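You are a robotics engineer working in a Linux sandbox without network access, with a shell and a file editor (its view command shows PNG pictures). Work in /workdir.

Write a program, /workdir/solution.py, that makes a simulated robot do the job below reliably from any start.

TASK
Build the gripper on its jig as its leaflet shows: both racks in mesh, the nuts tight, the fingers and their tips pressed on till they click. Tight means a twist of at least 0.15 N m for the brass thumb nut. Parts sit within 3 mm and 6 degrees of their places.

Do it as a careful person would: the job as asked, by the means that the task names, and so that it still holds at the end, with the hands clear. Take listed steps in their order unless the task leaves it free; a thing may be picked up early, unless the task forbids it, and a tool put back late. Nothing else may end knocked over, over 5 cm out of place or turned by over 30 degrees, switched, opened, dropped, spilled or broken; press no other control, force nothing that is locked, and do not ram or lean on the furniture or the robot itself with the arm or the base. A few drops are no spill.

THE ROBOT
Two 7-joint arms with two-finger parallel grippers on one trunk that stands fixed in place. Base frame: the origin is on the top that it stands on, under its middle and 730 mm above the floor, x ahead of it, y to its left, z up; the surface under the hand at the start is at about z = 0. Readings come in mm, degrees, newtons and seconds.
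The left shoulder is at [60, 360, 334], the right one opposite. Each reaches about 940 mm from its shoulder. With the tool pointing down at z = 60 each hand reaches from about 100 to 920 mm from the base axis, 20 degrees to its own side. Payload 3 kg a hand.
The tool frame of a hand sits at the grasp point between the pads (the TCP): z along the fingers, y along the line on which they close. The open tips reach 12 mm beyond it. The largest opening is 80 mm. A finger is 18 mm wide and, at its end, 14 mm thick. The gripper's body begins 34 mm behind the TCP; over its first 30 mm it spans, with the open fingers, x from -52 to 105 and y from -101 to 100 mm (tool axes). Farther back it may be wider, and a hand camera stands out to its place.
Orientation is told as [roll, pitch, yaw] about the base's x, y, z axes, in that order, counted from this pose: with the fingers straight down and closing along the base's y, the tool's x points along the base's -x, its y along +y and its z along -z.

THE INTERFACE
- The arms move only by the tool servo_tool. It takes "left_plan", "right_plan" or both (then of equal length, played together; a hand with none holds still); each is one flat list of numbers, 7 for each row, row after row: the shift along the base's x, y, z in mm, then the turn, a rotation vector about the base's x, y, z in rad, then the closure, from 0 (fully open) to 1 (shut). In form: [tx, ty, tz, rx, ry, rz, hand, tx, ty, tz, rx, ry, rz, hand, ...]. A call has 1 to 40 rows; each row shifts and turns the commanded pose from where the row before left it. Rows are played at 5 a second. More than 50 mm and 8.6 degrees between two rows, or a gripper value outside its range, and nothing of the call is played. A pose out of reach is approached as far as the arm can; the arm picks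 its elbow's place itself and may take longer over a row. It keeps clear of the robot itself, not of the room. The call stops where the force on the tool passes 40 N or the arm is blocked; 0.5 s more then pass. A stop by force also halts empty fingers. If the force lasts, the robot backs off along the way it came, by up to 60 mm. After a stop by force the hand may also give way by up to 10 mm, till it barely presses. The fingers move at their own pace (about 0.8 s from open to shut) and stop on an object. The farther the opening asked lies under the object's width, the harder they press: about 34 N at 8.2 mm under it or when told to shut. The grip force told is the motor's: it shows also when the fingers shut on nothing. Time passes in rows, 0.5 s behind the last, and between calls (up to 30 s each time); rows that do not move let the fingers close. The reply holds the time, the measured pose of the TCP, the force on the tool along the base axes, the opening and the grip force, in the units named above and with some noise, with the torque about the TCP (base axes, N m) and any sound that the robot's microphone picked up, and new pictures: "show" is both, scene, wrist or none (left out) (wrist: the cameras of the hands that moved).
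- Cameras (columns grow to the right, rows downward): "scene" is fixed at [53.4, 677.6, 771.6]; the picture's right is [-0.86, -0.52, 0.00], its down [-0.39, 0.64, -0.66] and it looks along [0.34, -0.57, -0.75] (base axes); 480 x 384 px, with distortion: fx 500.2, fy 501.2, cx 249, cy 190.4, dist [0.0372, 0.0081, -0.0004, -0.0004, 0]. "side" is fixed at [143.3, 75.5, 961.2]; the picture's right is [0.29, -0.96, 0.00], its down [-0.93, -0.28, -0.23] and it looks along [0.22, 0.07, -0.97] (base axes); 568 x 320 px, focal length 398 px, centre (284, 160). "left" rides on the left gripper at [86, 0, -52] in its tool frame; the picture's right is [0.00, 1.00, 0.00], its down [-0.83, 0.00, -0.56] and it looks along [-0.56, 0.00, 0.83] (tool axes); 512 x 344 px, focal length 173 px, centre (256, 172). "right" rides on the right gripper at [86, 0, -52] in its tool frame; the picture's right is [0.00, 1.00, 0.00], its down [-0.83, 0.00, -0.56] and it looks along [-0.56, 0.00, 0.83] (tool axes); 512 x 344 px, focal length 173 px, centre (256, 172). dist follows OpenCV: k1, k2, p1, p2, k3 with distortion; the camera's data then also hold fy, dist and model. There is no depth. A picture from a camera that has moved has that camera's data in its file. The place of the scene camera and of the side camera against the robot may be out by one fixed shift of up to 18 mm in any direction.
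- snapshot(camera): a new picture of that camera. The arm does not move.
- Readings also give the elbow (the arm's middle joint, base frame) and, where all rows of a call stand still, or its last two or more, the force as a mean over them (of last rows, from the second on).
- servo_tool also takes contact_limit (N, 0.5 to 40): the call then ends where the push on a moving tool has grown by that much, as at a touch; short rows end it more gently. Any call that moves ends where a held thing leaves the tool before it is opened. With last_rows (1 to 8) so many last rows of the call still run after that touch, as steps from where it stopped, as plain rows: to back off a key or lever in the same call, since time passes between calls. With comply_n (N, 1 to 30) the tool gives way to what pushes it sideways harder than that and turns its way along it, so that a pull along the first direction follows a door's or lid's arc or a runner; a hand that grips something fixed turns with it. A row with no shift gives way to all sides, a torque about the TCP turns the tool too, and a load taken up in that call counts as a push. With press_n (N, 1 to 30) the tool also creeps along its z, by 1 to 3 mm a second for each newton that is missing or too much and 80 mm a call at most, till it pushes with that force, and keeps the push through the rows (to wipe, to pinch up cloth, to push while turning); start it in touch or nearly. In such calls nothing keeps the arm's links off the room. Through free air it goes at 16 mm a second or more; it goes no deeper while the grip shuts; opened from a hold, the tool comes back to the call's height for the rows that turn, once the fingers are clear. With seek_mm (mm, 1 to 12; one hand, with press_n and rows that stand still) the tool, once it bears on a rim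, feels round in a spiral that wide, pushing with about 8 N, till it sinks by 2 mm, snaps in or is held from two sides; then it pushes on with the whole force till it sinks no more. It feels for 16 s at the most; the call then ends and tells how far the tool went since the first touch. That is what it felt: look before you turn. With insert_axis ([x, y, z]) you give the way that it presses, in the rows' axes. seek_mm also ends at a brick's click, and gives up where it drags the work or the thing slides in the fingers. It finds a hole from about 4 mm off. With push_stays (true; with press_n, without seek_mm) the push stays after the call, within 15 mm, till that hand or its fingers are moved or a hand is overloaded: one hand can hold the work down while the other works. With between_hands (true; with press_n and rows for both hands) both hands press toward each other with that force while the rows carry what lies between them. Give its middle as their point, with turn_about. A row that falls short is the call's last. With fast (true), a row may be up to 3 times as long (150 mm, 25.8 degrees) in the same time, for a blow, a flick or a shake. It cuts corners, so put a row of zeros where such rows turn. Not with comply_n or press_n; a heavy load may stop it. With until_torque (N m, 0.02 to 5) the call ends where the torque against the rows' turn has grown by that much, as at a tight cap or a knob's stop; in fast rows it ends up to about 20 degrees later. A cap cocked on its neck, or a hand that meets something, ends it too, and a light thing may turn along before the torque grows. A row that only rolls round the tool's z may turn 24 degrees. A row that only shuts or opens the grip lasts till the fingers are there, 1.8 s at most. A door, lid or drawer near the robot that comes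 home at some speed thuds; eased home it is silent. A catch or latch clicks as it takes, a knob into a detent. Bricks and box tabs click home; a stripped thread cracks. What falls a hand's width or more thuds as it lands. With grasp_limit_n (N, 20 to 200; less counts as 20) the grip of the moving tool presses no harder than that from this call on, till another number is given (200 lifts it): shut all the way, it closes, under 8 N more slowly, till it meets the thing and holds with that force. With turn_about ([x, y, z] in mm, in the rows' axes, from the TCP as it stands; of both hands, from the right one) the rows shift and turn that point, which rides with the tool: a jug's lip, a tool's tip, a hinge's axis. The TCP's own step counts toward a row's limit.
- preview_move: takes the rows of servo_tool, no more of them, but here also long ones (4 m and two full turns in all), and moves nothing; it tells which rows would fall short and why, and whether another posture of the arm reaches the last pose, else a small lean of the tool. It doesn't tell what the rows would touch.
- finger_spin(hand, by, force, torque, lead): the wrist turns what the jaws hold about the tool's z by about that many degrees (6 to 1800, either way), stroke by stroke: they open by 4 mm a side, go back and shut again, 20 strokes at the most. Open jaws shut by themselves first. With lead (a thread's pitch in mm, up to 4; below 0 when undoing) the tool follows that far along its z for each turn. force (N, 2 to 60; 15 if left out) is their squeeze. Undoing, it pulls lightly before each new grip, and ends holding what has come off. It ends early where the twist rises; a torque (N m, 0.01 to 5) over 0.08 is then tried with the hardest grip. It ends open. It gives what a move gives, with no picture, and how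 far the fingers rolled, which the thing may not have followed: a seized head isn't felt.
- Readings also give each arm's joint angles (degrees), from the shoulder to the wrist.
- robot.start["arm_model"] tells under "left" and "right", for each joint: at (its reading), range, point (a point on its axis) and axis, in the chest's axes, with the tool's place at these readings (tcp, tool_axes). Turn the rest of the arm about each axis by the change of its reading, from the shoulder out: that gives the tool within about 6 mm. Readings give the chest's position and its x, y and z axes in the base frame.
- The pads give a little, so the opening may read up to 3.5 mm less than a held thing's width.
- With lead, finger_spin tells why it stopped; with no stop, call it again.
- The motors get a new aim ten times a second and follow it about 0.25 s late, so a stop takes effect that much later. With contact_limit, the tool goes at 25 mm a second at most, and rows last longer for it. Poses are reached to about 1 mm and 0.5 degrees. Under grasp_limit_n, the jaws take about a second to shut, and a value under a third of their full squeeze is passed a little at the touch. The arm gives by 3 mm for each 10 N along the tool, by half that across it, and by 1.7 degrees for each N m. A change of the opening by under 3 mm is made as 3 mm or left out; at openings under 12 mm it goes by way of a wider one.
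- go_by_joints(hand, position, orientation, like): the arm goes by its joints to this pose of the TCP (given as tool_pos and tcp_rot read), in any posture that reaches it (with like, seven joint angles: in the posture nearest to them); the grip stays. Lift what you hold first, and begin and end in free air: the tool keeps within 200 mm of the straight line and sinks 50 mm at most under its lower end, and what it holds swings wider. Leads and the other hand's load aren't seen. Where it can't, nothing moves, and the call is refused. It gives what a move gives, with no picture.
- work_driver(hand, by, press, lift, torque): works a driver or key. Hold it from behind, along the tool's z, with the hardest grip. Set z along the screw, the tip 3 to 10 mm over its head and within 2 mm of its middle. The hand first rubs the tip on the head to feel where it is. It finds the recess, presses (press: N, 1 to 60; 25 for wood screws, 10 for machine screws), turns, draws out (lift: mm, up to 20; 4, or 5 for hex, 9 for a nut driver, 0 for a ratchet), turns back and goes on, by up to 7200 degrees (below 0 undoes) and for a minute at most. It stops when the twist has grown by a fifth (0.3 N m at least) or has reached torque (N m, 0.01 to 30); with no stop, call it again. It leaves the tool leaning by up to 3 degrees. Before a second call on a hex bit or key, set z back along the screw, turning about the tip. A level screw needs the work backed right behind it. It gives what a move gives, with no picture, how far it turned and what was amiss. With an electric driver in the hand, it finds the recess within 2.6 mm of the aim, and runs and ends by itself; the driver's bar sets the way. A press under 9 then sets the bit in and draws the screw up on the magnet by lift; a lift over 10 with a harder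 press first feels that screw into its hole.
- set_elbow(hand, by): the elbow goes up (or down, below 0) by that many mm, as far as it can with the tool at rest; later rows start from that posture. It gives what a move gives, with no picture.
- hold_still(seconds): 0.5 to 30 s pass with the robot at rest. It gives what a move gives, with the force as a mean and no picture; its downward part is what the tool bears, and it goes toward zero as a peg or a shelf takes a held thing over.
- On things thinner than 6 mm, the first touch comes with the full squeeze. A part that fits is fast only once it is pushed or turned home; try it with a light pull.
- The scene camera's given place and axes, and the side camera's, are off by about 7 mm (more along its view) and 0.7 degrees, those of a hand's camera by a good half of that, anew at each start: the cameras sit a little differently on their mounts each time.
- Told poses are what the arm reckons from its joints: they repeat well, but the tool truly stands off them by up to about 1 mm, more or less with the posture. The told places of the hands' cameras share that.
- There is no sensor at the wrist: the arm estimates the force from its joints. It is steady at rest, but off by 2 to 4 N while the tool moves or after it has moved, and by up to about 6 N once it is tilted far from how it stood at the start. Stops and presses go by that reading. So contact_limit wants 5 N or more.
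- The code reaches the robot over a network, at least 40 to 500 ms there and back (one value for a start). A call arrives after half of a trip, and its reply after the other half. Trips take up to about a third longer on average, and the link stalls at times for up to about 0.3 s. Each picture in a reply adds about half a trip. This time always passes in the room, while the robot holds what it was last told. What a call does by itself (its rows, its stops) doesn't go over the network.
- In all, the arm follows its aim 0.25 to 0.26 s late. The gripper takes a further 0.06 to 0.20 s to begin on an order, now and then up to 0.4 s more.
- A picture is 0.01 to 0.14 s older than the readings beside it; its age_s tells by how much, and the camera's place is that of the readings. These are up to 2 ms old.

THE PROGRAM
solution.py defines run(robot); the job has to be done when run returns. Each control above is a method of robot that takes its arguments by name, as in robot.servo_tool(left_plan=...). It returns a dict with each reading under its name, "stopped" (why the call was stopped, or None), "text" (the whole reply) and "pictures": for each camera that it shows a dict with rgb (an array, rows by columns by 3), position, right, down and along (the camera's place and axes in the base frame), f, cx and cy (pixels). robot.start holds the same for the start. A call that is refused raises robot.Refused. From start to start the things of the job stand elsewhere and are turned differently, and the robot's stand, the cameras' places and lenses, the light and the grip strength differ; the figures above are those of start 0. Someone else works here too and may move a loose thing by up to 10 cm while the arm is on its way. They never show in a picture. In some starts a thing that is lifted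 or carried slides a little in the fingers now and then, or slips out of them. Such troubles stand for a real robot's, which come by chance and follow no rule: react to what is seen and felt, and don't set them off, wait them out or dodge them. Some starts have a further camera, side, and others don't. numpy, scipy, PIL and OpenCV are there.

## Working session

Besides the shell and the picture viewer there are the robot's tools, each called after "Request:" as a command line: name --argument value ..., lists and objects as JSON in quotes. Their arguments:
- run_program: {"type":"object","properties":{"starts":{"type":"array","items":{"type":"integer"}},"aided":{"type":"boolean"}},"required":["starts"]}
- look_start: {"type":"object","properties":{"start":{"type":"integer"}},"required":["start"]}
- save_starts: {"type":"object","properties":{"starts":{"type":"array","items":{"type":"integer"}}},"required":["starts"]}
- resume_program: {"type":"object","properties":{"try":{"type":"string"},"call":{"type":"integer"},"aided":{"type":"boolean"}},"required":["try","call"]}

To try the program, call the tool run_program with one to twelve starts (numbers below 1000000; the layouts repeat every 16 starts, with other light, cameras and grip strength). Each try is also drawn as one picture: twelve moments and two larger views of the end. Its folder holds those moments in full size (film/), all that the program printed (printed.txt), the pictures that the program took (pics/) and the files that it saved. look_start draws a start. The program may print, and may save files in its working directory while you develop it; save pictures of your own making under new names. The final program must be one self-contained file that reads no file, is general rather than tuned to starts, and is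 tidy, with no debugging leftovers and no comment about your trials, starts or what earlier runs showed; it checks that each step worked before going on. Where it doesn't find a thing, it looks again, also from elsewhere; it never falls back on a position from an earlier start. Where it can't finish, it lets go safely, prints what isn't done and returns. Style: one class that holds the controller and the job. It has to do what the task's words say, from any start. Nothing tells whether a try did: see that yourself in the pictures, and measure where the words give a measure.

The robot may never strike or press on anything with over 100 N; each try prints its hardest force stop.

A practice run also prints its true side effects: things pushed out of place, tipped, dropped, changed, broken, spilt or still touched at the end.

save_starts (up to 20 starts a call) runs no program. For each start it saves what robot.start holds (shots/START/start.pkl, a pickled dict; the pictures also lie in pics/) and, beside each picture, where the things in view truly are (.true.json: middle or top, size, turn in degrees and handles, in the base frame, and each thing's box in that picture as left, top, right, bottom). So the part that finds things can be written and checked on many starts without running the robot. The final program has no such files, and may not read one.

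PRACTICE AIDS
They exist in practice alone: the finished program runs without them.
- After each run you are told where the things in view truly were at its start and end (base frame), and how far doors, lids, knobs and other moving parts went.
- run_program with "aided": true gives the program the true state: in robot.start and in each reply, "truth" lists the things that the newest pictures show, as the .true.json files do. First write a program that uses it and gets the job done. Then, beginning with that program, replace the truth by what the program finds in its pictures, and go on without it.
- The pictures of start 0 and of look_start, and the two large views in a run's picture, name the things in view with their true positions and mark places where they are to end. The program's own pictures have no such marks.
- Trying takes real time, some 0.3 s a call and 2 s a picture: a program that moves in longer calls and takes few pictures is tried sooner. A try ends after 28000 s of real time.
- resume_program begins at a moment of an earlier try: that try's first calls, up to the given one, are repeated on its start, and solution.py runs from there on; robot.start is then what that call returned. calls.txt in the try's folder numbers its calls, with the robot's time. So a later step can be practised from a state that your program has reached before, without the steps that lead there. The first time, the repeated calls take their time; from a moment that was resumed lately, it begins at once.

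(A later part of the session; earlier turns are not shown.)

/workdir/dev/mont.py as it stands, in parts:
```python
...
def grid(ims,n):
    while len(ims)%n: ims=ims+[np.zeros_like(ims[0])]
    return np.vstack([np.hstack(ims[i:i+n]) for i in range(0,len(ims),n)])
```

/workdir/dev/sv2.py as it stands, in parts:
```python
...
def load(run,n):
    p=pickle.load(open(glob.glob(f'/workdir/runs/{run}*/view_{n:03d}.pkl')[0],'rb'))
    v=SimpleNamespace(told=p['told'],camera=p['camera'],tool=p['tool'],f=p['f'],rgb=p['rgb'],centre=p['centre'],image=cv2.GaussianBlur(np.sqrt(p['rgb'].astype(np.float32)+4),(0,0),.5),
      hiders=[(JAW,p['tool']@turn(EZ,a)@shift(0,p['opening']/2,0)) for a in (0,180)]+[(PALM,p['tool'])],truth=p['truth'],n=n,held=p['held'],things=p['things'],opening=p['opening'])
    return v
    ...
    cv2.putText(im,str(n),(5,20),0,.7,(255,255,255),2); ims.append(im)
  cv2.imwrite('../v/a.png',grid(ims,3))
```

Request:
run_program --starts '[85,86,87,88,89,90,91,92,93,94]' --aided true

```text
start 85: the program ran to its end; ended at 1532 s after 979 calls; force stops 0; side effects: none; picture: runs/042_start85/film.png
truly, at the start (base frame, mm): gear motor middle [362.0, 255.0, 32.0], turned 136.0 degrees; motor housing middle [502.0, 408.0, 18.0], turned 63.0 degrees; rack guide middle [221.0, 247.0, 7.0], turned 162.0 degrees; slotted cover middle [482.0, -45.0, 15.0], turned -90.0 degrees; toothed rack middle [484.0, 164.0, 16.0], turned 33.0 degrees; toothed rack middle [90.0, -22.0, 16.0], turned -174.0 degrees; brass thumb nut middle [225.0, -8.0, 8.0], turned 53.0 degrees; gripper finger middle [309.0, -189.0, 6.0], turned -15.0 degrees; rubber fingertip middle [205.0, 49.0, 8.0], turned -129.0 degrees; brass thumb nut middle [397.0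, 358.0, 8.0], turned -144.0 degrees; gripper finger middle [394.0, -119.0, 6.0], turned -91.0 degrees; rubber fingertip middle [301.0, 86.0, 8.0], turned 153.0 degrees; gripper leaflet middle [646.0, 125.0, 133.0], turned -90.0 degrees; idler wheel middle [487.0, -280.0, 6.0], turned -90.0 degrees; motor bridge middle [367.0, -265.0, 5.0], turned -90.0 degrees
truly, at the end (base frame, mm): gear motor middle [397.0, 125.0, 52.0], turned -143.0 degrees; motor housing middle [396.0, 125.0, 44.0], turned 90.0 degrees; rack guide middle [396.0, 124.0, 68.0], turned 90.0 degrees; brass pinion middle [397.0, 124.0, 77.0], turned 21.0 degrees; slotted cover middle [396.0, 125.0, 78.0], turned -90.0 degrees; toothed rack middle [410.0, 108.0, 81.0], turned 90.0 degrees; toothed rack middle [383.0, 140.0, 81.0], turned -89.0 degrees; brass thumb nut middle [364.0, 125.0, 89.0], turned -127.0 degrees; gripper finger middle [393.0, 160.0, 115.0], turned -90.0 degrees; rubber fingertip middle [401.0, 155.0, 141.0], turned 90.0 degrees; brass thumb nut middle [430.0, 125.0, 89.0], turned -113.0 degrees; gripper finger middle [400.0, 88.0, 115.0], turned 90.0 degrees; rubber fingertip middle [392.0, 93.0, 141.0], turned -90.0 degrees; turntable base middle [407.0, -545.0, 48.0], turned -90.0 degrees; black knurled nut middle [257.0, -540.0, 8.0], turned -90.0 degrees; drive roller middle [257.0, -485.0, 7.0], turned -90.0 degrees
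truly, parts that move: top grey drawer unit drawer slides from 0 (shut) to 455 (open) mm: 0 at the start, 0 to 0 on the way, 0 at the end
Trying again: the pinion has slid in the fingers.
Trying again: the tip has slid in the fingers.
The gripper is built.

start 86: the program ran to its end; ended at 1840 s after 1190 calls; force stops 0; side effects: none; picture: runs/042_start86/film.png
truly, at the start (base frame, mm): gear motor middle [141.0, 240.0, 32.0], turned 67.0 degrees; motor housing middle [378.0, 381.0, 18.0], turned -101.0 degrees; rack guide middle [365.0, 265.0, 7.0], turned 37.0 degrees; brass pinion middle [284.0, 160.0, 12.0], turned 88.0 degrees; slotted cover middle [388.0, -80.0, 3.0], turned -76.0 degrees; toothed rack middle [210.0, 313.0, 16.0], turned -169.0 degrees; toothed rack middle [393.0, 32.0, 16.0], turned 138.0 degrees; brass thumb nut middle [290.0, 42.0, 8.0], turned -117.0 degrees; gripper finger middle [467.0, 168.0, 9.0], turned 133.0 degrees; rubber fingertip middle [246.0, -67.0, 8.0], turned 121.0 degrees; brass thumb nut middle [230.0, -113.0, 8.0], turned 32.0 degrees; gripper finger middle [141.0, 93.0, 6.0], turned 47.0 degrees; rubber fingertip middle [492.0, -181.0, 8.0], turned -124.0 degrees; idler wheel middle [487.0, -280.0, 6.0], turned -90.0 degrees; gripper leaflet middle [643.0, 144.0, 133.0], turned -90.0 degrees; can motor middle [507.0, -360.0, 20.0], turned -90.0 degrees
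truly, at the end (base frame, mm): gear motor middle [396.0, 125.0, 52.0], turned 117.0 degrees; motor housing middle [396.0, 124.0, 43.0], turned -90.0 degrees; rack guide middle [397.0, 125.0, 68.0], turned -89.0 degrees; brass pinion middle [396.0, 125.0, 77.0], turned 104.0 degrees; slotted cover middle [396.0, 125.0, 78.0], turned -89.0 degrees; toothed rack middle [410.0, 111.0, 81.0], turned 91.0 degrees; toothed rack middle [383.0, 138.0, 81.0], turned -89.0 degrees; brass thumb nut middle [430.0, 125.0, 89.0], turned -90.0 degrees; gripper finger middle [392.0, 159.0, 115.0], turned -89.0 degrees; rubber fingertip middle [392.0, 95.0, 141.0], turned -90.0 degrees; brass thumb nut middle [364.0, 125.0, 89.0], turned -16.0 degrees; gripper finger middle [400.0, 91.0, 115.0], turned 90.0 degrees; rubber fingertip middle [400.0, 155.0, 141.0], turned 90.0 degrees; turntable base middle [407.0, -545.0, 48.0], turned -90.0 degrees; black knurled nut middle [257.0, -540.0, 8.0], turned -90.0 degrees; drive roller middle [257.0, -485.0, 7.0], turned -90.0 degrees
Trying again: no place to set the motor down.
Trying again: no place to set the motor down.
Trying again: a guide is not where it was.
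The gripper is built.

start 87: the program ran to its end; ended at 2063 s after 1274 calls; force stops 1, the hardest at 40 N; side effects: none; picture: runs/042_start87/film.png
truly, at the start (base frame, mm): gear motor middle [458.0, 302.0, 32.0], turned -159.0 degrees; motor housing middle [444.0, 392.0, 18.0], turned -14.0 degrees; rack guide middle [148.0, 37.0, 7.0], turned 71.0 degrees; brass pinion middle [136.0, 222.0, 12.0], turned -44.0 degrees; slotted cover middle [432.0, 5.0, 15.0], turned -90.0 degrees; toothed rack middle [265.0, 407.0, 16.0], turned 158.0 degrees; toothed rack middle [168.0, -112.0, 16.0], turned -153.0 degrees; brass thumb nut middle [365.0, 389.0, 8.0], turned 31.0 degrees; gripper finger middle [199.0, 231.0, 6.0], turned -177.0 degrees; rubber fingertip middle [106.0, 160.0, 8.0], turned 9.0 degrees; brass thumb nut middle [452.0, 116.0, 8.0], turned 21.0 degrees; gripper finger middle [349.0, 70.0, 6.0], turned 67.0 degrees; rubber fingertip middle [331.0, 318.0, 8.0], turned -172.0 degrees; gripper leaflet middle [596.0, 175.0, 133.0], turned -90.0 degrees
truly, at the end (base frame, mm): gear motor middle [347.0, 175.0, 52.0], turned -179.0 degrees; motor housing middle [346.0, 174.0, 43.0], turned -90.0 degrees; rack guide middle [347.0, 175.0, 68.0], turned 91.0 degrees; brass pinion middle [347.0, 174.0, 77.0], turned -59.0 degrees; slotted cover middle [346.0, 175.0, 78.0], turned -89.0 degrees; toothed rack middle [333.0, 190.0, 81.0], turned -89.0 degrees; toothed rack middle [360.0, 158.0, 81.0], turned 90.0 degrees; brass thumb nut middle [380.0, 175.0, 89.0], turned -142.0 degrees; gripper finger middle [350.0, 137.0, 115.0], turned 91.0 degrees; rubber fingertip middle [350.0, 206.0, 142.0], turned 91.0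 degrees; brass thumb nut middle [314.0, 175.0, 89.0], turned -49.0 degrees; gripper finger middle [342.0, 211.0, 115.0], turned -89.0 degrees; rubber fingertip middle [342.0, 142.0, 141.0], turned -89.0 degrees; turntable base middle [357.0, -495.0, 48.0], turned -90.0 degrees; turntable leaflet middle [596.0, -495.0, 133.0], turned -90.0 degrees; ball post middle [293.0, -680.0, 30.0], turned -90.0 degrees
truly, parts that move: top grey drawer unit drawer slides from 0 (shut) to 455 (open) mm: 0 at the start, 0 to 0 on the way, 0 at the end
Trying again: the arm was stopped on its way.
The gripper is built.

start 88: the program ran to its end; ended at 2251 s after 1487 calls; force stops 0; side effects: none; picture: runs/042_start88/film.png
truly, at the start (base frame, mm): gear motor middle [393.0, -43.0, 32.0], turned 19.0 degrees; motor housing middle [461.0, 331.0, 18.0], turned 77.0 degrees; rack guide middle [343.0, 311.0, 7.0], turned -101.0 degrees; brass pinion middle [197.0, 284.0, 12.0], turned -131.0 degrees; slotted cover middle [482.0, -45.0, 15.0], turned -90.0 degrees; toothed rack middle [298.0, 425.0, 16.0], turned -49.0 degrees; toothed rack middle [316.0, 151.0, 16.0], turned -39.0 degrees; brass thumb nut middle [505.0, 120.0, 8.0], turned -95.0 degrees; gripper finger middle [425.0, -159.0, 6.0], turned -73.0 degrees; rubber fingertip middle [124.0, -95.0, 8.0], turned 67.0 degrees; brass thumb nut middle [135.0, 44.0, 8.0], turned 136.0 degrees; gripper finger middle [310.0, -4.0, 6.0], turned 7.0 degrees; rubber fingertip middle [403.0, 24.0, 8.0], turned 172.0 degrees; gripper leaflet middle [638.0, 139.0, 133.0], turned -91.0 degrees; idler wheel middle [487.0, -280.0, 6.0], turned -90.0 degrees; can motor middle [507.0, -360.0, 20.0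], turned -90.0 degrees
truly, at the end (base frame, mm): gear motor middle [397.0, 125.0, 52.0], turned 20.0 degrees; motor housing middle [396.0, 125.0, 44.0], turned -90.0 degrees; rack guide middle [396.0, 125.0, 68.0], turned 90.0 degrees; brass pinion middle [396.0, 125.0, 77.0], turned -160.0 degrees; slotted cover middle [396.0, 124.0, 78.0], turned 90.0 degrees; toothed rack middle [409.0, 110.0, 81.0], turned 90.0 degrees; toothed rack middle [382.0, 141.0, 81.0], turned -90.0 degrees; brass thumb nut middle [505.0, 120.0, 8.0], turned -95.0 degrees; gripper finger middle [425.0, -159.0, 6.0], turned -73.0 degrees; rubber fingertip middle [124.0, -95.0, 8.0], turned 67.0 degrees; brass thumb nut middle [364.0, 125.0, 89.0], turned 13.0 degrees; gripper finger middle [310.0, -4.0, 6.0], turned 7.0 degrees; rubber fingertip middle [254.0, -84.0, 8.0], turned 90.0 degrees; turntable base middle [407.0, -545.0, 48.0], turned -90.0 degrees; black knurled nut middle [257.0, -540.0, 8.0], turned -90.0 degrees; drive roller middle [257.0, -485.0, 7.0], turned -90.0 degrees
truly, parts that move: top grey drawer unit drawer slides from 0 (shut) to 455 (open) mm: 0 at the start, 0 to 0 on the way, 0 at the end
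Trying again: the pinion slipped out of the fingers.
Trying again: no way to take a nut.
Trying again: the nut can't be taken as it seems to lie.
Trying again: no way to take a nut.
Trying again: no way to take a nut.
Trying again: the nut can't be taken as it seems to lie.
Trying again: no way to take a nut.
Trying again: no way to take a nut.
Trying again: the nut can't be taken as it seems to lie.
Trying again: no way to take a nut.
Trying again: no way to take a nut.
Trying again: the nut can't be taken as it seems to lie.
Trying again: no way to take a nut.
Trying again: no way to take a nut.
Trying again: the nut can't be taken as it seems to lie.
Trying again: no way to take a nut.
Trying again: no way to take a nut.
Trying again: the nut can't be taken as it seems to lie.
Trying again: no way to take a nut.
Trying again: no way to take a nut.
Trying again: the nut can't be taken as it seems to lie.
Trying again: no way to take a nut.
Trying again: no way to take a nut.
Trying again: the nut can't be taken as it seems to lie.
Trying again: no way to take a nut.
Not done: the second nut isn't fitted; the first finger isn't fitted; the second finger isn't fitted; the first tip isn't fitted; the second tip isn't fitted.

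start 89: the program ran to its end; ended at 1696 s after 1070 calls; force stops 0; side effects: none; picture: runs/042_start89/film.png
truly, at the start (base frame, mm): gear motor middle [300.0, 270.0, 32.0], turned 98.0 degrees; motor housing middle [447.0, 582.0, 18.0], turned -2.0 degrees; rack guide middle [131.0, 489.0, 7.0], turned 114.0 degrees; brass pinion middle [511.0, 322.0, 12.0], turned 20.0 degrees; slotted cover middle [409.0, 110.0, 3.0], turned -67.0 degrees; toothed rack middle [451.0, 451.0, 16.0], turned -153.0 degrees; toothed rack middle [239.0, 130.0, 16.0], turned -154.0 degrees; brass thumb nut middle [212.0, 309.0, 8.0], turned -53.0 degrees; gripper finger middle [266.0, 511.0, 6.0], turned 71.0 degrees; rubber fingertip middle [354.0, 488.0, 8.0], turned 100.0 degrees; brass thumb nut middle [230.0, 351.0, 8.0], turned -165.0 degrees; gripper finger middle [303.0, 410.0, 6.0], turned 73.0 degrees; rubber fingertip middle [418.0, 213.0, 8.0], turned 25.0 degrees; gripper leaflet middle [644.0, 300.0, 133.0], turned -92.0 degrees; idler wheel middle [487.0, -80.0, 6.0], turned -90.0 degrees; motor bridge middle [367.0, -65.0, 5.0], turned -90.0 degrees
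truly, at the end (base frame, mm): gear motor middle [397.0, 325.0, 52.0], turned 82.0 degrees; motor housing middle [396.0, 324.0, 44.0], turned -90.0 degrees; rack guide middle [396.0, 325.0, 68.0], turned -90.0 degrees; brass pinion middle [396.0, 325.0, 77.0], turned 21.0 degrees; slotted cover middle [396.0, 324.0, 78.0], turned -90.0 degrees; toothed rack middle [383.0, 341.0, 81.0], turned -90.0 degrees; toothed rack middle [409.0, 309.0, 81.0], turned 90.0 degrees; brass thumb nut middle [364.0, 325.0, 89.0], turned -108.0 degrees; gripper finger middle [393.0, 361.0, 115.0], turned -89.0 degrees; rubber fingertip middle [401.0, 357.0, 141.0], turned 90.0 degrees; brass thumb nut middle [430.0, 325.0, 89.0], turned 70.0 degrees; gripper finger middle [401.0, 289.0, 116.0], turned 90.0 degrees; rubber fingertip middle [393.0, 293.0, 141.0], turned -90.0 degrees; ball post middle [343.0, -530.0, 30.0], turned -90.0 degrees; marker peg middle [291.0, -530.0, 28.0], turned -90.0 degrees; ball post middle [343.0, -580.0, 30.0], turned -90.0 degrees
The gripper is built.

start 90: the program ran to its end; ended at 2880 s after 1428 calls; force stops 1, the hardest at 115 N; side effects: none; picture: runs/042_start90/film.png
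truly, at the start (base frame, mm): gear motor middle [176.0, 268.0, 32.0], turned 98.0 degrees; motor housing middle [426.0, 300.0, 18.0], turned -152.0 degrees; rack guide middle [274.0, 186.0, 7.0], turned -174.0 degrees; brass pinion middle [362.0, -176.0, 12.0], turned 147.0 degrees; slotted cover middle [400.0, -47.0, 3.0], turned -88.0 degrees; toothed rack middle [400.0, 420.0, 16.0], turned 60.0 degrees; toothed rack middle [276.0, 86.0, 16.0], turned -85.0 degrees; brass thumb nut middle [311.0, 354.0, 8.0], turned 123.0 degrees; gripper finger middle [112.0, 129.0, 6.0], turned -79.0 degrees; rubber fingertip middle [215.0, 60.0, 8.0], turned -10.0 degrees; brass thumb nut middle [162.0, 212.0, 8.0], turned 26.0 degrees; gripper finger middle [426.0, -191.0, 6.0], turned 66.0 degrees; rubber fingertip middle [261.0, -48.0, 8.0], turned 86.0 degrees; gripper leaflet middle [644.0, 147.0, 133.0], turned -91.0 degrees; idler wheel middle [487.0, -280.0, 6.0], turned -90.0 degrees; can motor middle [507.0, -360.0, 20.0], turned -90.0 degrees
truly, at the end (base frame, mm): gear motor middle [176.0, 268.0, 32.0], turned 98.0 degrees; motor housing middle [426.0, 300.0, 18.0], turned -152.0 degrees; rack guide middle [274.0, 186.0, 7.0], turned -174.0 degrees; brass pinion middle [362.0, -176.0, 12.0], turned 147.0 degrees; slotted cover middle [400.0, -47.0, 3.0], turned -88.0 degrees; toothed rack middle [400.0, 420.0, 16.0], turned 60.0 degrees; toothed rack middle [276.0, 86.0, 16.0], turned -85.0 degrees; brass thumb nut middle [311.0, 354.0, 8.0], turned 123.0 degrees; gripper finger middle [112.0, 129.0, 6.0], turned -79.0 degrees; rubber fingertip middle [215.0, 60.0, 8.0], turned -10.0 degrees; brass thumb nut middle [162.0, 212.0, 8.0], turned 26.0 degrees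; gripper finger middle [426.0, -191.0, 6.0], turned 66.0 degrees; rubber fingertip middle [272.0, 18.0, 8.0], turned 95.0 degrees; turntable base middle [407.0, -545.0, 48.0], turned -90.0 degrees; black knurled nut middle [257.0, -540.0, 8.0], turned -90.0 degrees; drive roller middle [257.0, -485.0, 7.0], turned -90.0 degrees
truly, parts that move: top grey drawer unit drawer slides from 0 (shut) to 455 (open) mm: 0 at the start, 0 to 0 on the way, 0 at the end
Trying again: no motor was found.
Trying again: no motor was found.
Trying again: the arm was stopped on its way.
Trying again: no motor was found.
Trying again: no motor was found.
Trying again: no motor was found.
Trying again: no motor was found.
Trying again: no motor was found.
Trying again: no motor was found.
Trying again: no motor was found.
Trying again: no motor was found.
Trying again: no motor was found.
Trying again: no motor was found.
Trying again: no motor was found.
Trying again: no motor was found.
Trying again: no motor was found.
Trying again: no motor was found.
Trying again: no motor was found.
Trying again: no motor was found.
Trying again: no motor was found.
Trying again: no motor was found.
Trying again: no motor was found.
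Trying again: no motor was found.
Trying again: no motor was found.
Not done: the motor isn't fitted; the housing isn't fitted; the guide isn't fitted; the pinion isn't fitted; the first rack isn't fitted; the second rack isn't fitted; the cover isn't fitted; the first nut isn't fitted; the second nut isn't fitted; the first finger isn't fitted; the second finger isn't fitted; the first tip isn't fitted; the second tip isn't fitted.

start 91: the program ran to its end; ended at 2119 s after 1651 calls; force stops 0; side effects: none; picture: runs/042_start91/film.png
truly, at the start (base frame, mm): gear motor middle [240.0, 85.0, 32.0], turned -13.0 degrees; motor housing middle [445.0, 362.0, 18.0], turned 97.0 degrees; rack guide middle [333.0, 239.0, 7.0], turned -113.0 degrees; brass pinion middle [441.0, 87.0, 12.0], turned -172.0 degrees; slotted cover middle [432.0, -95.0, 15.0], turned -90.0 degrees; toothed rack middle [167.0, 226.0, 16.0], turned 165.0 degrees; toothed rack middle [148.0, -119.0, 16.0], turned 114.0 degrees; gripper finger middle [63.0, -97.0, 6.0], turned -121.0 degrees; rubber fingertip middle [310.0, -36.0, 8.0], turned -38.0 degrees; brass thumb nut middle [231.0, 148.0, 8.0], turned 39.0 degrees; gripper finger middle [89.0, 132.0, 6.0], turned -56.0 degrees; rubber fingertip middle [361.0, -123.0, 8.0], turned -108.0 degrees; gripper leaflet middle [589.0, 85.0, 133.0], turned -89.0 degrees; idler wheel middle [437.0, -330.0, 6.0], turned -90.0 degrees; can motor middle [457.0, -410.0, 20.0], turned -90.0 degrees; motor bridge middle [317.0, -315.0, 5.0], turned -90.0 degrees
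truly, at the end (base frame, mm): gear motor middle [347.0, 75.0, 52.0], turned 86.0 degrees; motor housing middle [346.0, 75.0, 44.0], turned 90.0 degrees; rack guide middle [347.0, 75.0, 68.0], turned -90.0 degrees; brass pinion middle [347.0, 75.0, 77.0], turned -166.0 degrees; slotted cover middle [346.0, 75.0, 78.0], turned -90.0 degrees; toothed rack middle [360.0, 59.0, 81.0], turned 90.0 degrees; toothed rack middle [333.0, 91.0, 81.0], turned -90.0 degrees; gripper finger middle [350.0, 39.0, 115.0], turned 90.0 degrees; rubber fingertip middle [350.0, 107.0, 141.0], turned 90.0 degrees; brass thumb nut middle [314.0, 75.0, 89.0], turned 7.0 degrees; gripper finger middle [343.0, 111.0, 115.0], turned -90.0 degrees; rubber fingertip middle [342.0, 43.0, 141.0], turned -90.0 degrees; turntable base middle [357.0, -595.0, 48.0], turned -90.0 degrees; turntable leaflet middle [596.0, -595.0, 133.0], turned -90.0 degrees; drum wheel middle [372.0, -400.0, 11.0], turned -90.0 degrees; battery pack middle [292.0, -395.0, 10.0], turned -90.0 degrees
truly, parts that move: top grey drawer unit drawer slides from 0 (shut) to 455 (open) mm: 0 at the start, 0 to 0 on the way, 0 at the end
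Trying again: the motor slipped out of the fingers.
Trying again: the guide slipped out of the fingers.
Trying again: the nut slipped out of the fingers.
Trying again: the finger can't be taken as it seems to lie.
Trying again: the arm was stopped on its way.
Trying again: the tip has slid in the fingers.
The gripper is built.

start 92: the program ran to its end; ended at 1802 s after 1193 calls; force stops 0; side effects: none; picture: runs/042_start92/film.png
truly, at the start (base frame, mm): gear motor middle [285.0, 163.0, 32.0], turned 157.0 degrees; motor housing middle [419.0, 350.0, 18.0], turned -52.0 degrees; rack guide middle [252.0, 268.0, 7.0], turned 163.0 degrees; brass pinion middle [197.0, 18.0, 12.0], turned -159.0 degrees; slotted cover middle [433.0, -132.0, 15.0], turned -90.0 degrees; toothed rack middle [288.0, -9.0, 16.0], turned -163.0 degrees; toothed rack middle [439.0, 84.0, 16.0], turned 108.0 degrees; brass thumb nut middle [195.0, -94.0, 8.0], turned 1.0 degrees; gripper finger middle [103.0, -90.0, 6.0], turned -172.0 degrees; rubber fingertip middle [134.0, 170.0, 8.0], turned -72.0 degrees; brass thumb nut middle [447.0, 154.0, 8.0], turned -29.0 degrees; gripper finger middle [155.0, 90.0, 6.0], turned -112.0 degrees; rubber fingertip middle [250.0, 40.0, 8.0], turned -174.0 degrees; gripper leaflet middle [590.0, 62.0, 133.0], turned -90.0 degrees; idler wheel middle [437.0, -330.0, 6.0], turned -90.0 degrees
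truly, at the end (base frame, mm): gear motor middle [347.0, 75.0, 52.0], turned -110.0 degrees; motor housing middle [346.0, 75.0, 44.0], turned 90.0 degrees; rack guide middle [347.0, 74.0, 68.0], turned 90.0 degrees; brass pinion middle [347.0, 75.0, 77.0], turned 131.0 degrees; slotted cover middle [346.0, 75.0, 78.0], turned -90.0 degrees; toothed rack middle [333.0, 89.0, 81.0], turned -90.0 degrees; toothed rack middle [360.0, 59.0, 81.0], turned 90.0 degrees; brass thumb nut middle [314.0, 75.0, 89.0], turned -101.0 degrees; gripper finger middle [350.0, 39.0, 115.0], turned 90.0 degrees; rubber fingertip middle [349.0, 105.0, 142.0], turned 90.0 degrees; brass thumb nut middle [380.0, 75.0, 89.0], turned -146.0 degrees; gripper finger middle [342.0, 109.0, 116.0], turned -90.0 degrees; rubber fingertip middle [342.0, 43.0, 141.0], turned -90.0 degrees; turntable base middle [357.0, -595.0, 48.0], turned -90.0 degrees; turntable leaflet middle [596.0, -595.0, 133.0], turned -90.0 degrees; drum wheel middle [372.0, -400.0, 11.0], turned -90.0 degrees
Trying again: a finger is not where it was.
Trying again: a tip is not where it was.
The gripper is built.

start 93: the program ran to its end; ended at 2012 s after 1045 calls; force stops 0; side effects: none; picture: runs/042_start93/film.png
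truly, at the start (base frame, mm): gear motor middle [568.0, 496.0, 32.0], turned -167.0 degrees; motor housing middle [486.0, 458.0, 18.0], turned 73.0 degrees; rack guide middle [286.0, 336.0, 7.0], turned 31.0 degrees; brass pinion middle [194.0, 234.0, 12.0], turned 133.0 degrees; slotted cover middle [402.0, 33.0, 3.0], turned -72.0 degrees; toothed rack middle [452.0, 354.0, 16.0], turned 95.0 degrees; toothed rack middle [210.0, 113.0, 16.0], turned 68.0 degrees; brass thumb nut middle [490.0, 185.0, 8.0], turned 95.0 degrees; gripper finger middle [306.0, -35.0, 6.0], turned -100.0 degrees; rubber fingertip middle [288.0, 240.0, 8.0], turned 14.0 degrees; brass thumb nut middle [216.0, 47.0, 8.0], turned -12.0 degrees; gripper finger middle [293.0, 161.0, 6.0], turned -28.0 degrees; rubber fingertip middle [136.0, 65.0, 8.0], turned 58.0 degrees; gripper leaflet middle [646.0, 225.0, 133.0], turned -90.0 degrees; idler wheel middle [487.0, -180.0, 6.0], turned -90.0 degrees
truly, at the end (base frame, mm): gear motor middle [396.0, 225.0, 52.0], turned -108.0 degrees; motor housing middle [396.0, 225.0, 44.0], turned 91.0 degrees; rack guide middle [396.0, 225.0, 68.0], turned 90.0 degrees; brass pinion middle [397.0, 225.0, 77.0], turned 126.0 degrees; slotted cover middle [396.0, 225.0, 78.0], turned -90.0 degrees; toothed rack middle [410.0, 209.0, 81.0], turned 90.0 degrees; toothed rack middle [383.0, 240.0, 81.0], turned -90.0 degrees; brass thumb nut middle [364.0, 225.0, 89.0], turned 132.0 degrees; gripper finger middle [393.0, 260.0, 115.0], turned -90.0 degrees; rubber fingertip middle [392.0, 193.0, 141.0], turned -91.0 degrees; brass thumb nut middle [430.0, 225.0, 89.0], turned -105.0 degrees; gripper finger middle [400.0, 188.0, 115.0], turned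 90.0 degrees; rubber fingertip middle [401.0, 256.0, 141.0], turned 90.0 degrees; ball post middle [343.0, -630.0, 30.0], turned -90.0 degrees; marker peg middle [291.0, -630.0, 28.0], turned -90.0 degrees; turntable base middle [407.0, -445.0, 48.0], turned -90.0 degrees
Trying again: the finger slipped out of the fingers.
The gripper is built.

start 94: the program ran to its end; ended at 1588 s after 944 calls; force stops 0; side effects: none; picture: runs/042_start94/film.png
truly, at the start (base frame, mm): gear motor middle [489.0, 117.0, 32.0], turned 174.0 degrees; motor housing middle [467.0, 249.0, 18.0], turned -113.0 degrees; rack guide middle [202.0, 278.0, 7.0], turned -152.0 degrees; brass pinion middle [341.0, 261.0, 12.0], turned -5.0 degrees; slotted cover middle [482.0, -45.0, 15.0], turned -90.0 degrees; toothed rack middle [309.0, 420.0, 16.0], turned 93.0 degrees; toothed rack middle [375.0, -3.0, 16.0], turned 13.0 degrees; brass thumb nut middle [365.0, 347.0, 8.0], turned 53.0 degrees; gripper finger middle [124.0, 59.0, 6.0], turned -104.0 degrees; rubber fingertip middle [187.0, 114.0, 8.0], turned 138.0 degrees; brass thumb nut middle [315.0, 116.0, 8.0], turned 5.0 degrees; gripper finger middle [286.0, -17.0, 6.0], turned -57.0 degrees; rubber fingertip middle [293.0, 59.0, 8.0], turned -18.0 degrees; gripper leaflet middle [646.0, 125.0, 133.0], turned -90.0 degrees; idler wheel middle [487.0, -280.0, 6.0], turned -90.0 degrees; motor bridge middle [367.0, -265.0, 5.0], turned -90.0 degrees
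truly, at the end (base frame, mm): gear motor middle [396.0, 125.0, 52.0], turned 115.0 degrees; motor housing middle [396.0, 125.0, 43.0], turned -91.0 degrees; rack guide middle [397.0, 125.0, 68.0], turned -90.0 degrees; brass pinion middle [396.0, 125.0, 77.0], turned 65.0 degrees; slotted cover middle [396.0, 125.0, 78.0], turned -89.0 degrees; toothed rack middle [410.0, 111.0, 81.0], turned 90.0 degrees; toothed rack middle [383.0, 140.0, 81.0], turned -90.0 degrees; brass thumb nut middle [364.0, 125.0, 89.0], turned 76.0 degrees; gripper finger middle [400.0, 90.0, 115.0], turned 90.0 degrees; rubber fingertip middle [397.0, 156.0, 142.0], turned 90.0 degrees; brass thumb nut middle [430.0, 125.0, 89.0], turned 8.0 degrees; gripper finger middle [391.0, 160.0, 116.0], turned -91.0 degrees; rubber fingertip middle [393.0, 95.0, 141.0], turned -90.0 degrees; turntable base middle [407.0, -545.0, 48.0], turned -90.0 degrees; black knurled nut middle [257.0, -540.0, 8.0], turned -90.0 degrees; drive roller middle [257.0, -485.0, 7.0], turned -90.0 degrees
truly, parts that move: top grey drawer unit drawer slides from 0 (shut) to 455 (open) mm: 0 at the start, 0 to 0 on the way, 0 at the end
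The gripper is built.
```

```bash
cd /workdir; grep -v preview runs/042_start90/log.txt | cut -c1-200 | head -40; echo; grep -v preview runs/042_start88/log.txt | cut -c1-160 | head -12;  grep -B3 -A3 "passed its limit" runs/042_start87/log.txt | cut -c1-200; grep -B6 -A3 "arm was stopped" runs/042_start91/log.txt | cut -c1-250
```

```text
calibrate left [ 3.7 -1.1 -1.5  0.2  0.5 -0.2] jig [395.6 121.9  -0.5  -0.1   0.2   0.9]
survey missing ['motor', 'housing', 'guide', 'pinion', 'rack', 'rack', 'nut', 'nut', 'finger', 'tip'] #68
  rest tumbled motor [464.  23. 117.] [-0.2 -0.8 -0.5] 0.19
  rest tumbled housing [394. 238.  68.] [0.9 0.1 0.4] 0.12
  rest tumbled guide [308. 181.  20.] [-0.1 -0.2 -1. ] 0.15
  rest tumbled pinion [439.  12.  99.] [0.6 0.8 0.2] 0.27
  rest tumbled rack [485. 134.  91.] [ 0.8 -0.6 -0.1] 0.34
  rest tumbled rack [485. 134.  91.] [ 0.8 -0.6 -0.1] 0.34
  rest tumbled nut [442.  25. 107.] [ 0.4 -0.1 -0.9] 0.18
  rest tumbled nut [442.  25. 107.] [ 0.4 -0.1 -0.9] 0.18
  rest tumbled finger [320. 200.  -2.] [ 0.1 -0.   1. ] 0.18
  rest tumbled tip [0. 0. 0.] [0. 0. 1.] 0.0
  rest on assembly, missing ['motor', 'housing', 'guide', 'pinion', 'rack', 'rack', 'nut', 'nut', 'finger', 'tip'] v26
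  rest tumbled motor [178. 238.  18.] [ 0.7 -0.6  0.4] 0.16
  lose motor [173. 266.  31.] from jig [-222.  143.]
  rest motor none v38
  rest tumbled motor [127. 225.   9.] [-1. -0.  0.] 0.12
  lose motor [106. 147.  12.] from jig [-289.   24.]
  rest motor none v40
  rest tumbled motor [ 358. -209.    9.] [-0.6 -0.8  0. ] 0.17
  lose motor [ 360. -175.   12.] from jig [ -35. -298.]
  rest motor none v44
  rest tumbled housing [423. 297.  -1.] [-0.  0.  1.] 0.36
  lose housing [424. 301.  17.] from jig [ 28. 178.]
  rest housing none v48
  rest tumbled guide [275. 184.  -0.] [ 0. -0.  1.] 0.49
  rest guide [275. 184.  -0.] [-0.  0.  1.] est-true [ 1.  -1.8 -0.4] yaw 6.5/-174.0 tilt 0.1/0 v52
  rest tumbled pinion [308. 348.  21.] [-0.1  0.2 -1. ] 0.5
  lose pinion [307. 353.  13.] from jig [-88. 230.]
  rest pinion none v55
  rest tumbled pinion [169. 261.  40.] [-0.5 -0.6 -0.6] 0.5
  lose pinion [160. 210.  12.] from jig [-235.   86.]
  rest pinion none v58
  rest tumbled pinion [ 360. -174.   -2.] [-0.1  0.   1. ] 0.33
  lose pinion [ 365. -176.   12.] from jig [ -31. -299.]
  rest pinion none v62
  rest tumbled rack [398. 416.   0.] [-0.  0.  1.] 0.4
  lose rack [396. 420.  16.] from jig [ -0. 297.]
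  rest rack none v66
  rest tumbled rack [277.  86.  -2.] [-0.  0.  1.] 0.35

calibrate left [-1.1  2.3 -1.2  0.3  0.3 -0.2] jig [396.8 125.2  -0.3   0.1   0.1  -0. ]
survey missing [] #44
    shade 0.00033052369038283406
    shade 4.231405086293221e-05
    shade 0.0
    shade 0.0
  study tip v18 est-true [-0.2  0.7  0.1] yaw 126.7/172.0 tilt 90.0/90
  refit tip v20 [ 0.2 -0.8  0.2 -0.  -0.   0.1] 0.85 est-true [ 0.  -0.1  0.4] yaw 37.5/172.0 tilt 90.0/90
  take True 0  lean 15.0 w 20.7 spot [array([253., -72.])] #77
  set_down [254. -83.  48.] #84
  refit motor v22 [ 0.4 -0.2  0.5 -0.   0.  -0. ] 0.83 est-true [0.4 0.1 0.1] yaw -0.0/19.0 tilt 0.0/0
  take True 0  lean 7.0 w 24.0 spot [] #103
   #505 0.15 z 100.4 F [-0.1, 0.4, 1.1] w 18.8 | stopped in row 3: the torque grew by the amount asked
   #514 0.15 z 100.8 F [-1.2, 0.6, 0.7] w 19.2 | stopped in row 10: the torque grew by the amount asked
   #524 0.15 z 100.2 F [1.5, 1.8, 1.1] w 19.2 | stopped in row 3: the torque grew by the amount asked
   #527 z 100.3 F [-0.9, 2.3, 0.0] w 26.8 | stopped in row 5: the force on the tool passed its limit at 40 N (the readings are from after the stop)
   #531 0.15 z 100.7 F [4.0, -1.8, 2.0] w 18.8 | 
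   #539 0.15 z 99.9 F [0.6, -4.0, 1.9] w 19.2 | 
   #545 0.15 z 99.9 F [-1.0, 0.7, 0.4] w 18.8 | 
   #1375 preview right hand would fall short: row 2, 3, 4, 5, 6, 7, 8, 9, 10, 11, 12, 13, 14 (row 2: the arm would meet the oth
   #1376 preview right hand would fall short: row 2, 3, 4, 5, 6, 7, 8, 9, 10, 11, 12, 13 (row 2: the arm would meet the other a
   #1377 preview right hand would fall short: row 5, 6, 7, 8, 9, 10, 11, 12, 13, 14 (row 5: the arm would meet the other arm; s
   #1379 z 53.3 F [-0.2, -1.2, 1.5] w 78.0 | head pan, tilt: [15.2, 63.3]
   #1382 z 53.1 F [0.0, -1.6, 1.3] w 78.0 | head pan, tilt: [15.2, 63.3]
   #1385 z 116.0 F [0.5, -2.2, 2.1] w 78.0 | right hand out of reach, approached as far as the arm can: row 20 (row 20: the arm would meet the other arm; short by 1.0 mm and 3.0 degrees) head pan, tilt: [15.2, 63.3]
PRINT Trying again: the arm was stopped on its way. v143 agreed 0.13
   #1386 z 117.2 F [0.4, -2.4, 2.2] w 78.0 | right hand out of reach, approached as far as the arm can: row 1 (row 1: the arm would meet the other arm; short by 9.0 mm and 0.0 degrees) head pan, tilt: [15.2, 63.3]
   #1389 z 161.8 F [-0.8, -1.2, 1.3] w 27.0 | head pan, tilt: [15.2, 63.3]
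   #1392 z 46.6 F [-0.2, -2.8, 1.5] w 27.0 | head pan, tilt: [15.2, 63.3]
```

```bash
cd /workdir/dev; python sv2.py 042_start90 0:0 1:0 2:0 3:0 4:0 5:0 6:0 7:0 8:0 >/dev/null; python - <<'EOF'
from sv2 import *
ims=[]
for n in range(12):
    v=load('042_start90',n); im=np.ascontiguousarray(v.rgb[...,::-1]).copy(); cv2.putText(im,str(n),(5,20),0,.7,(255,255,255),2); ims.append(im)
cv2.imwrite('../v/a.png',grid(ims,3))
EOF
```

```text
(no output)
```

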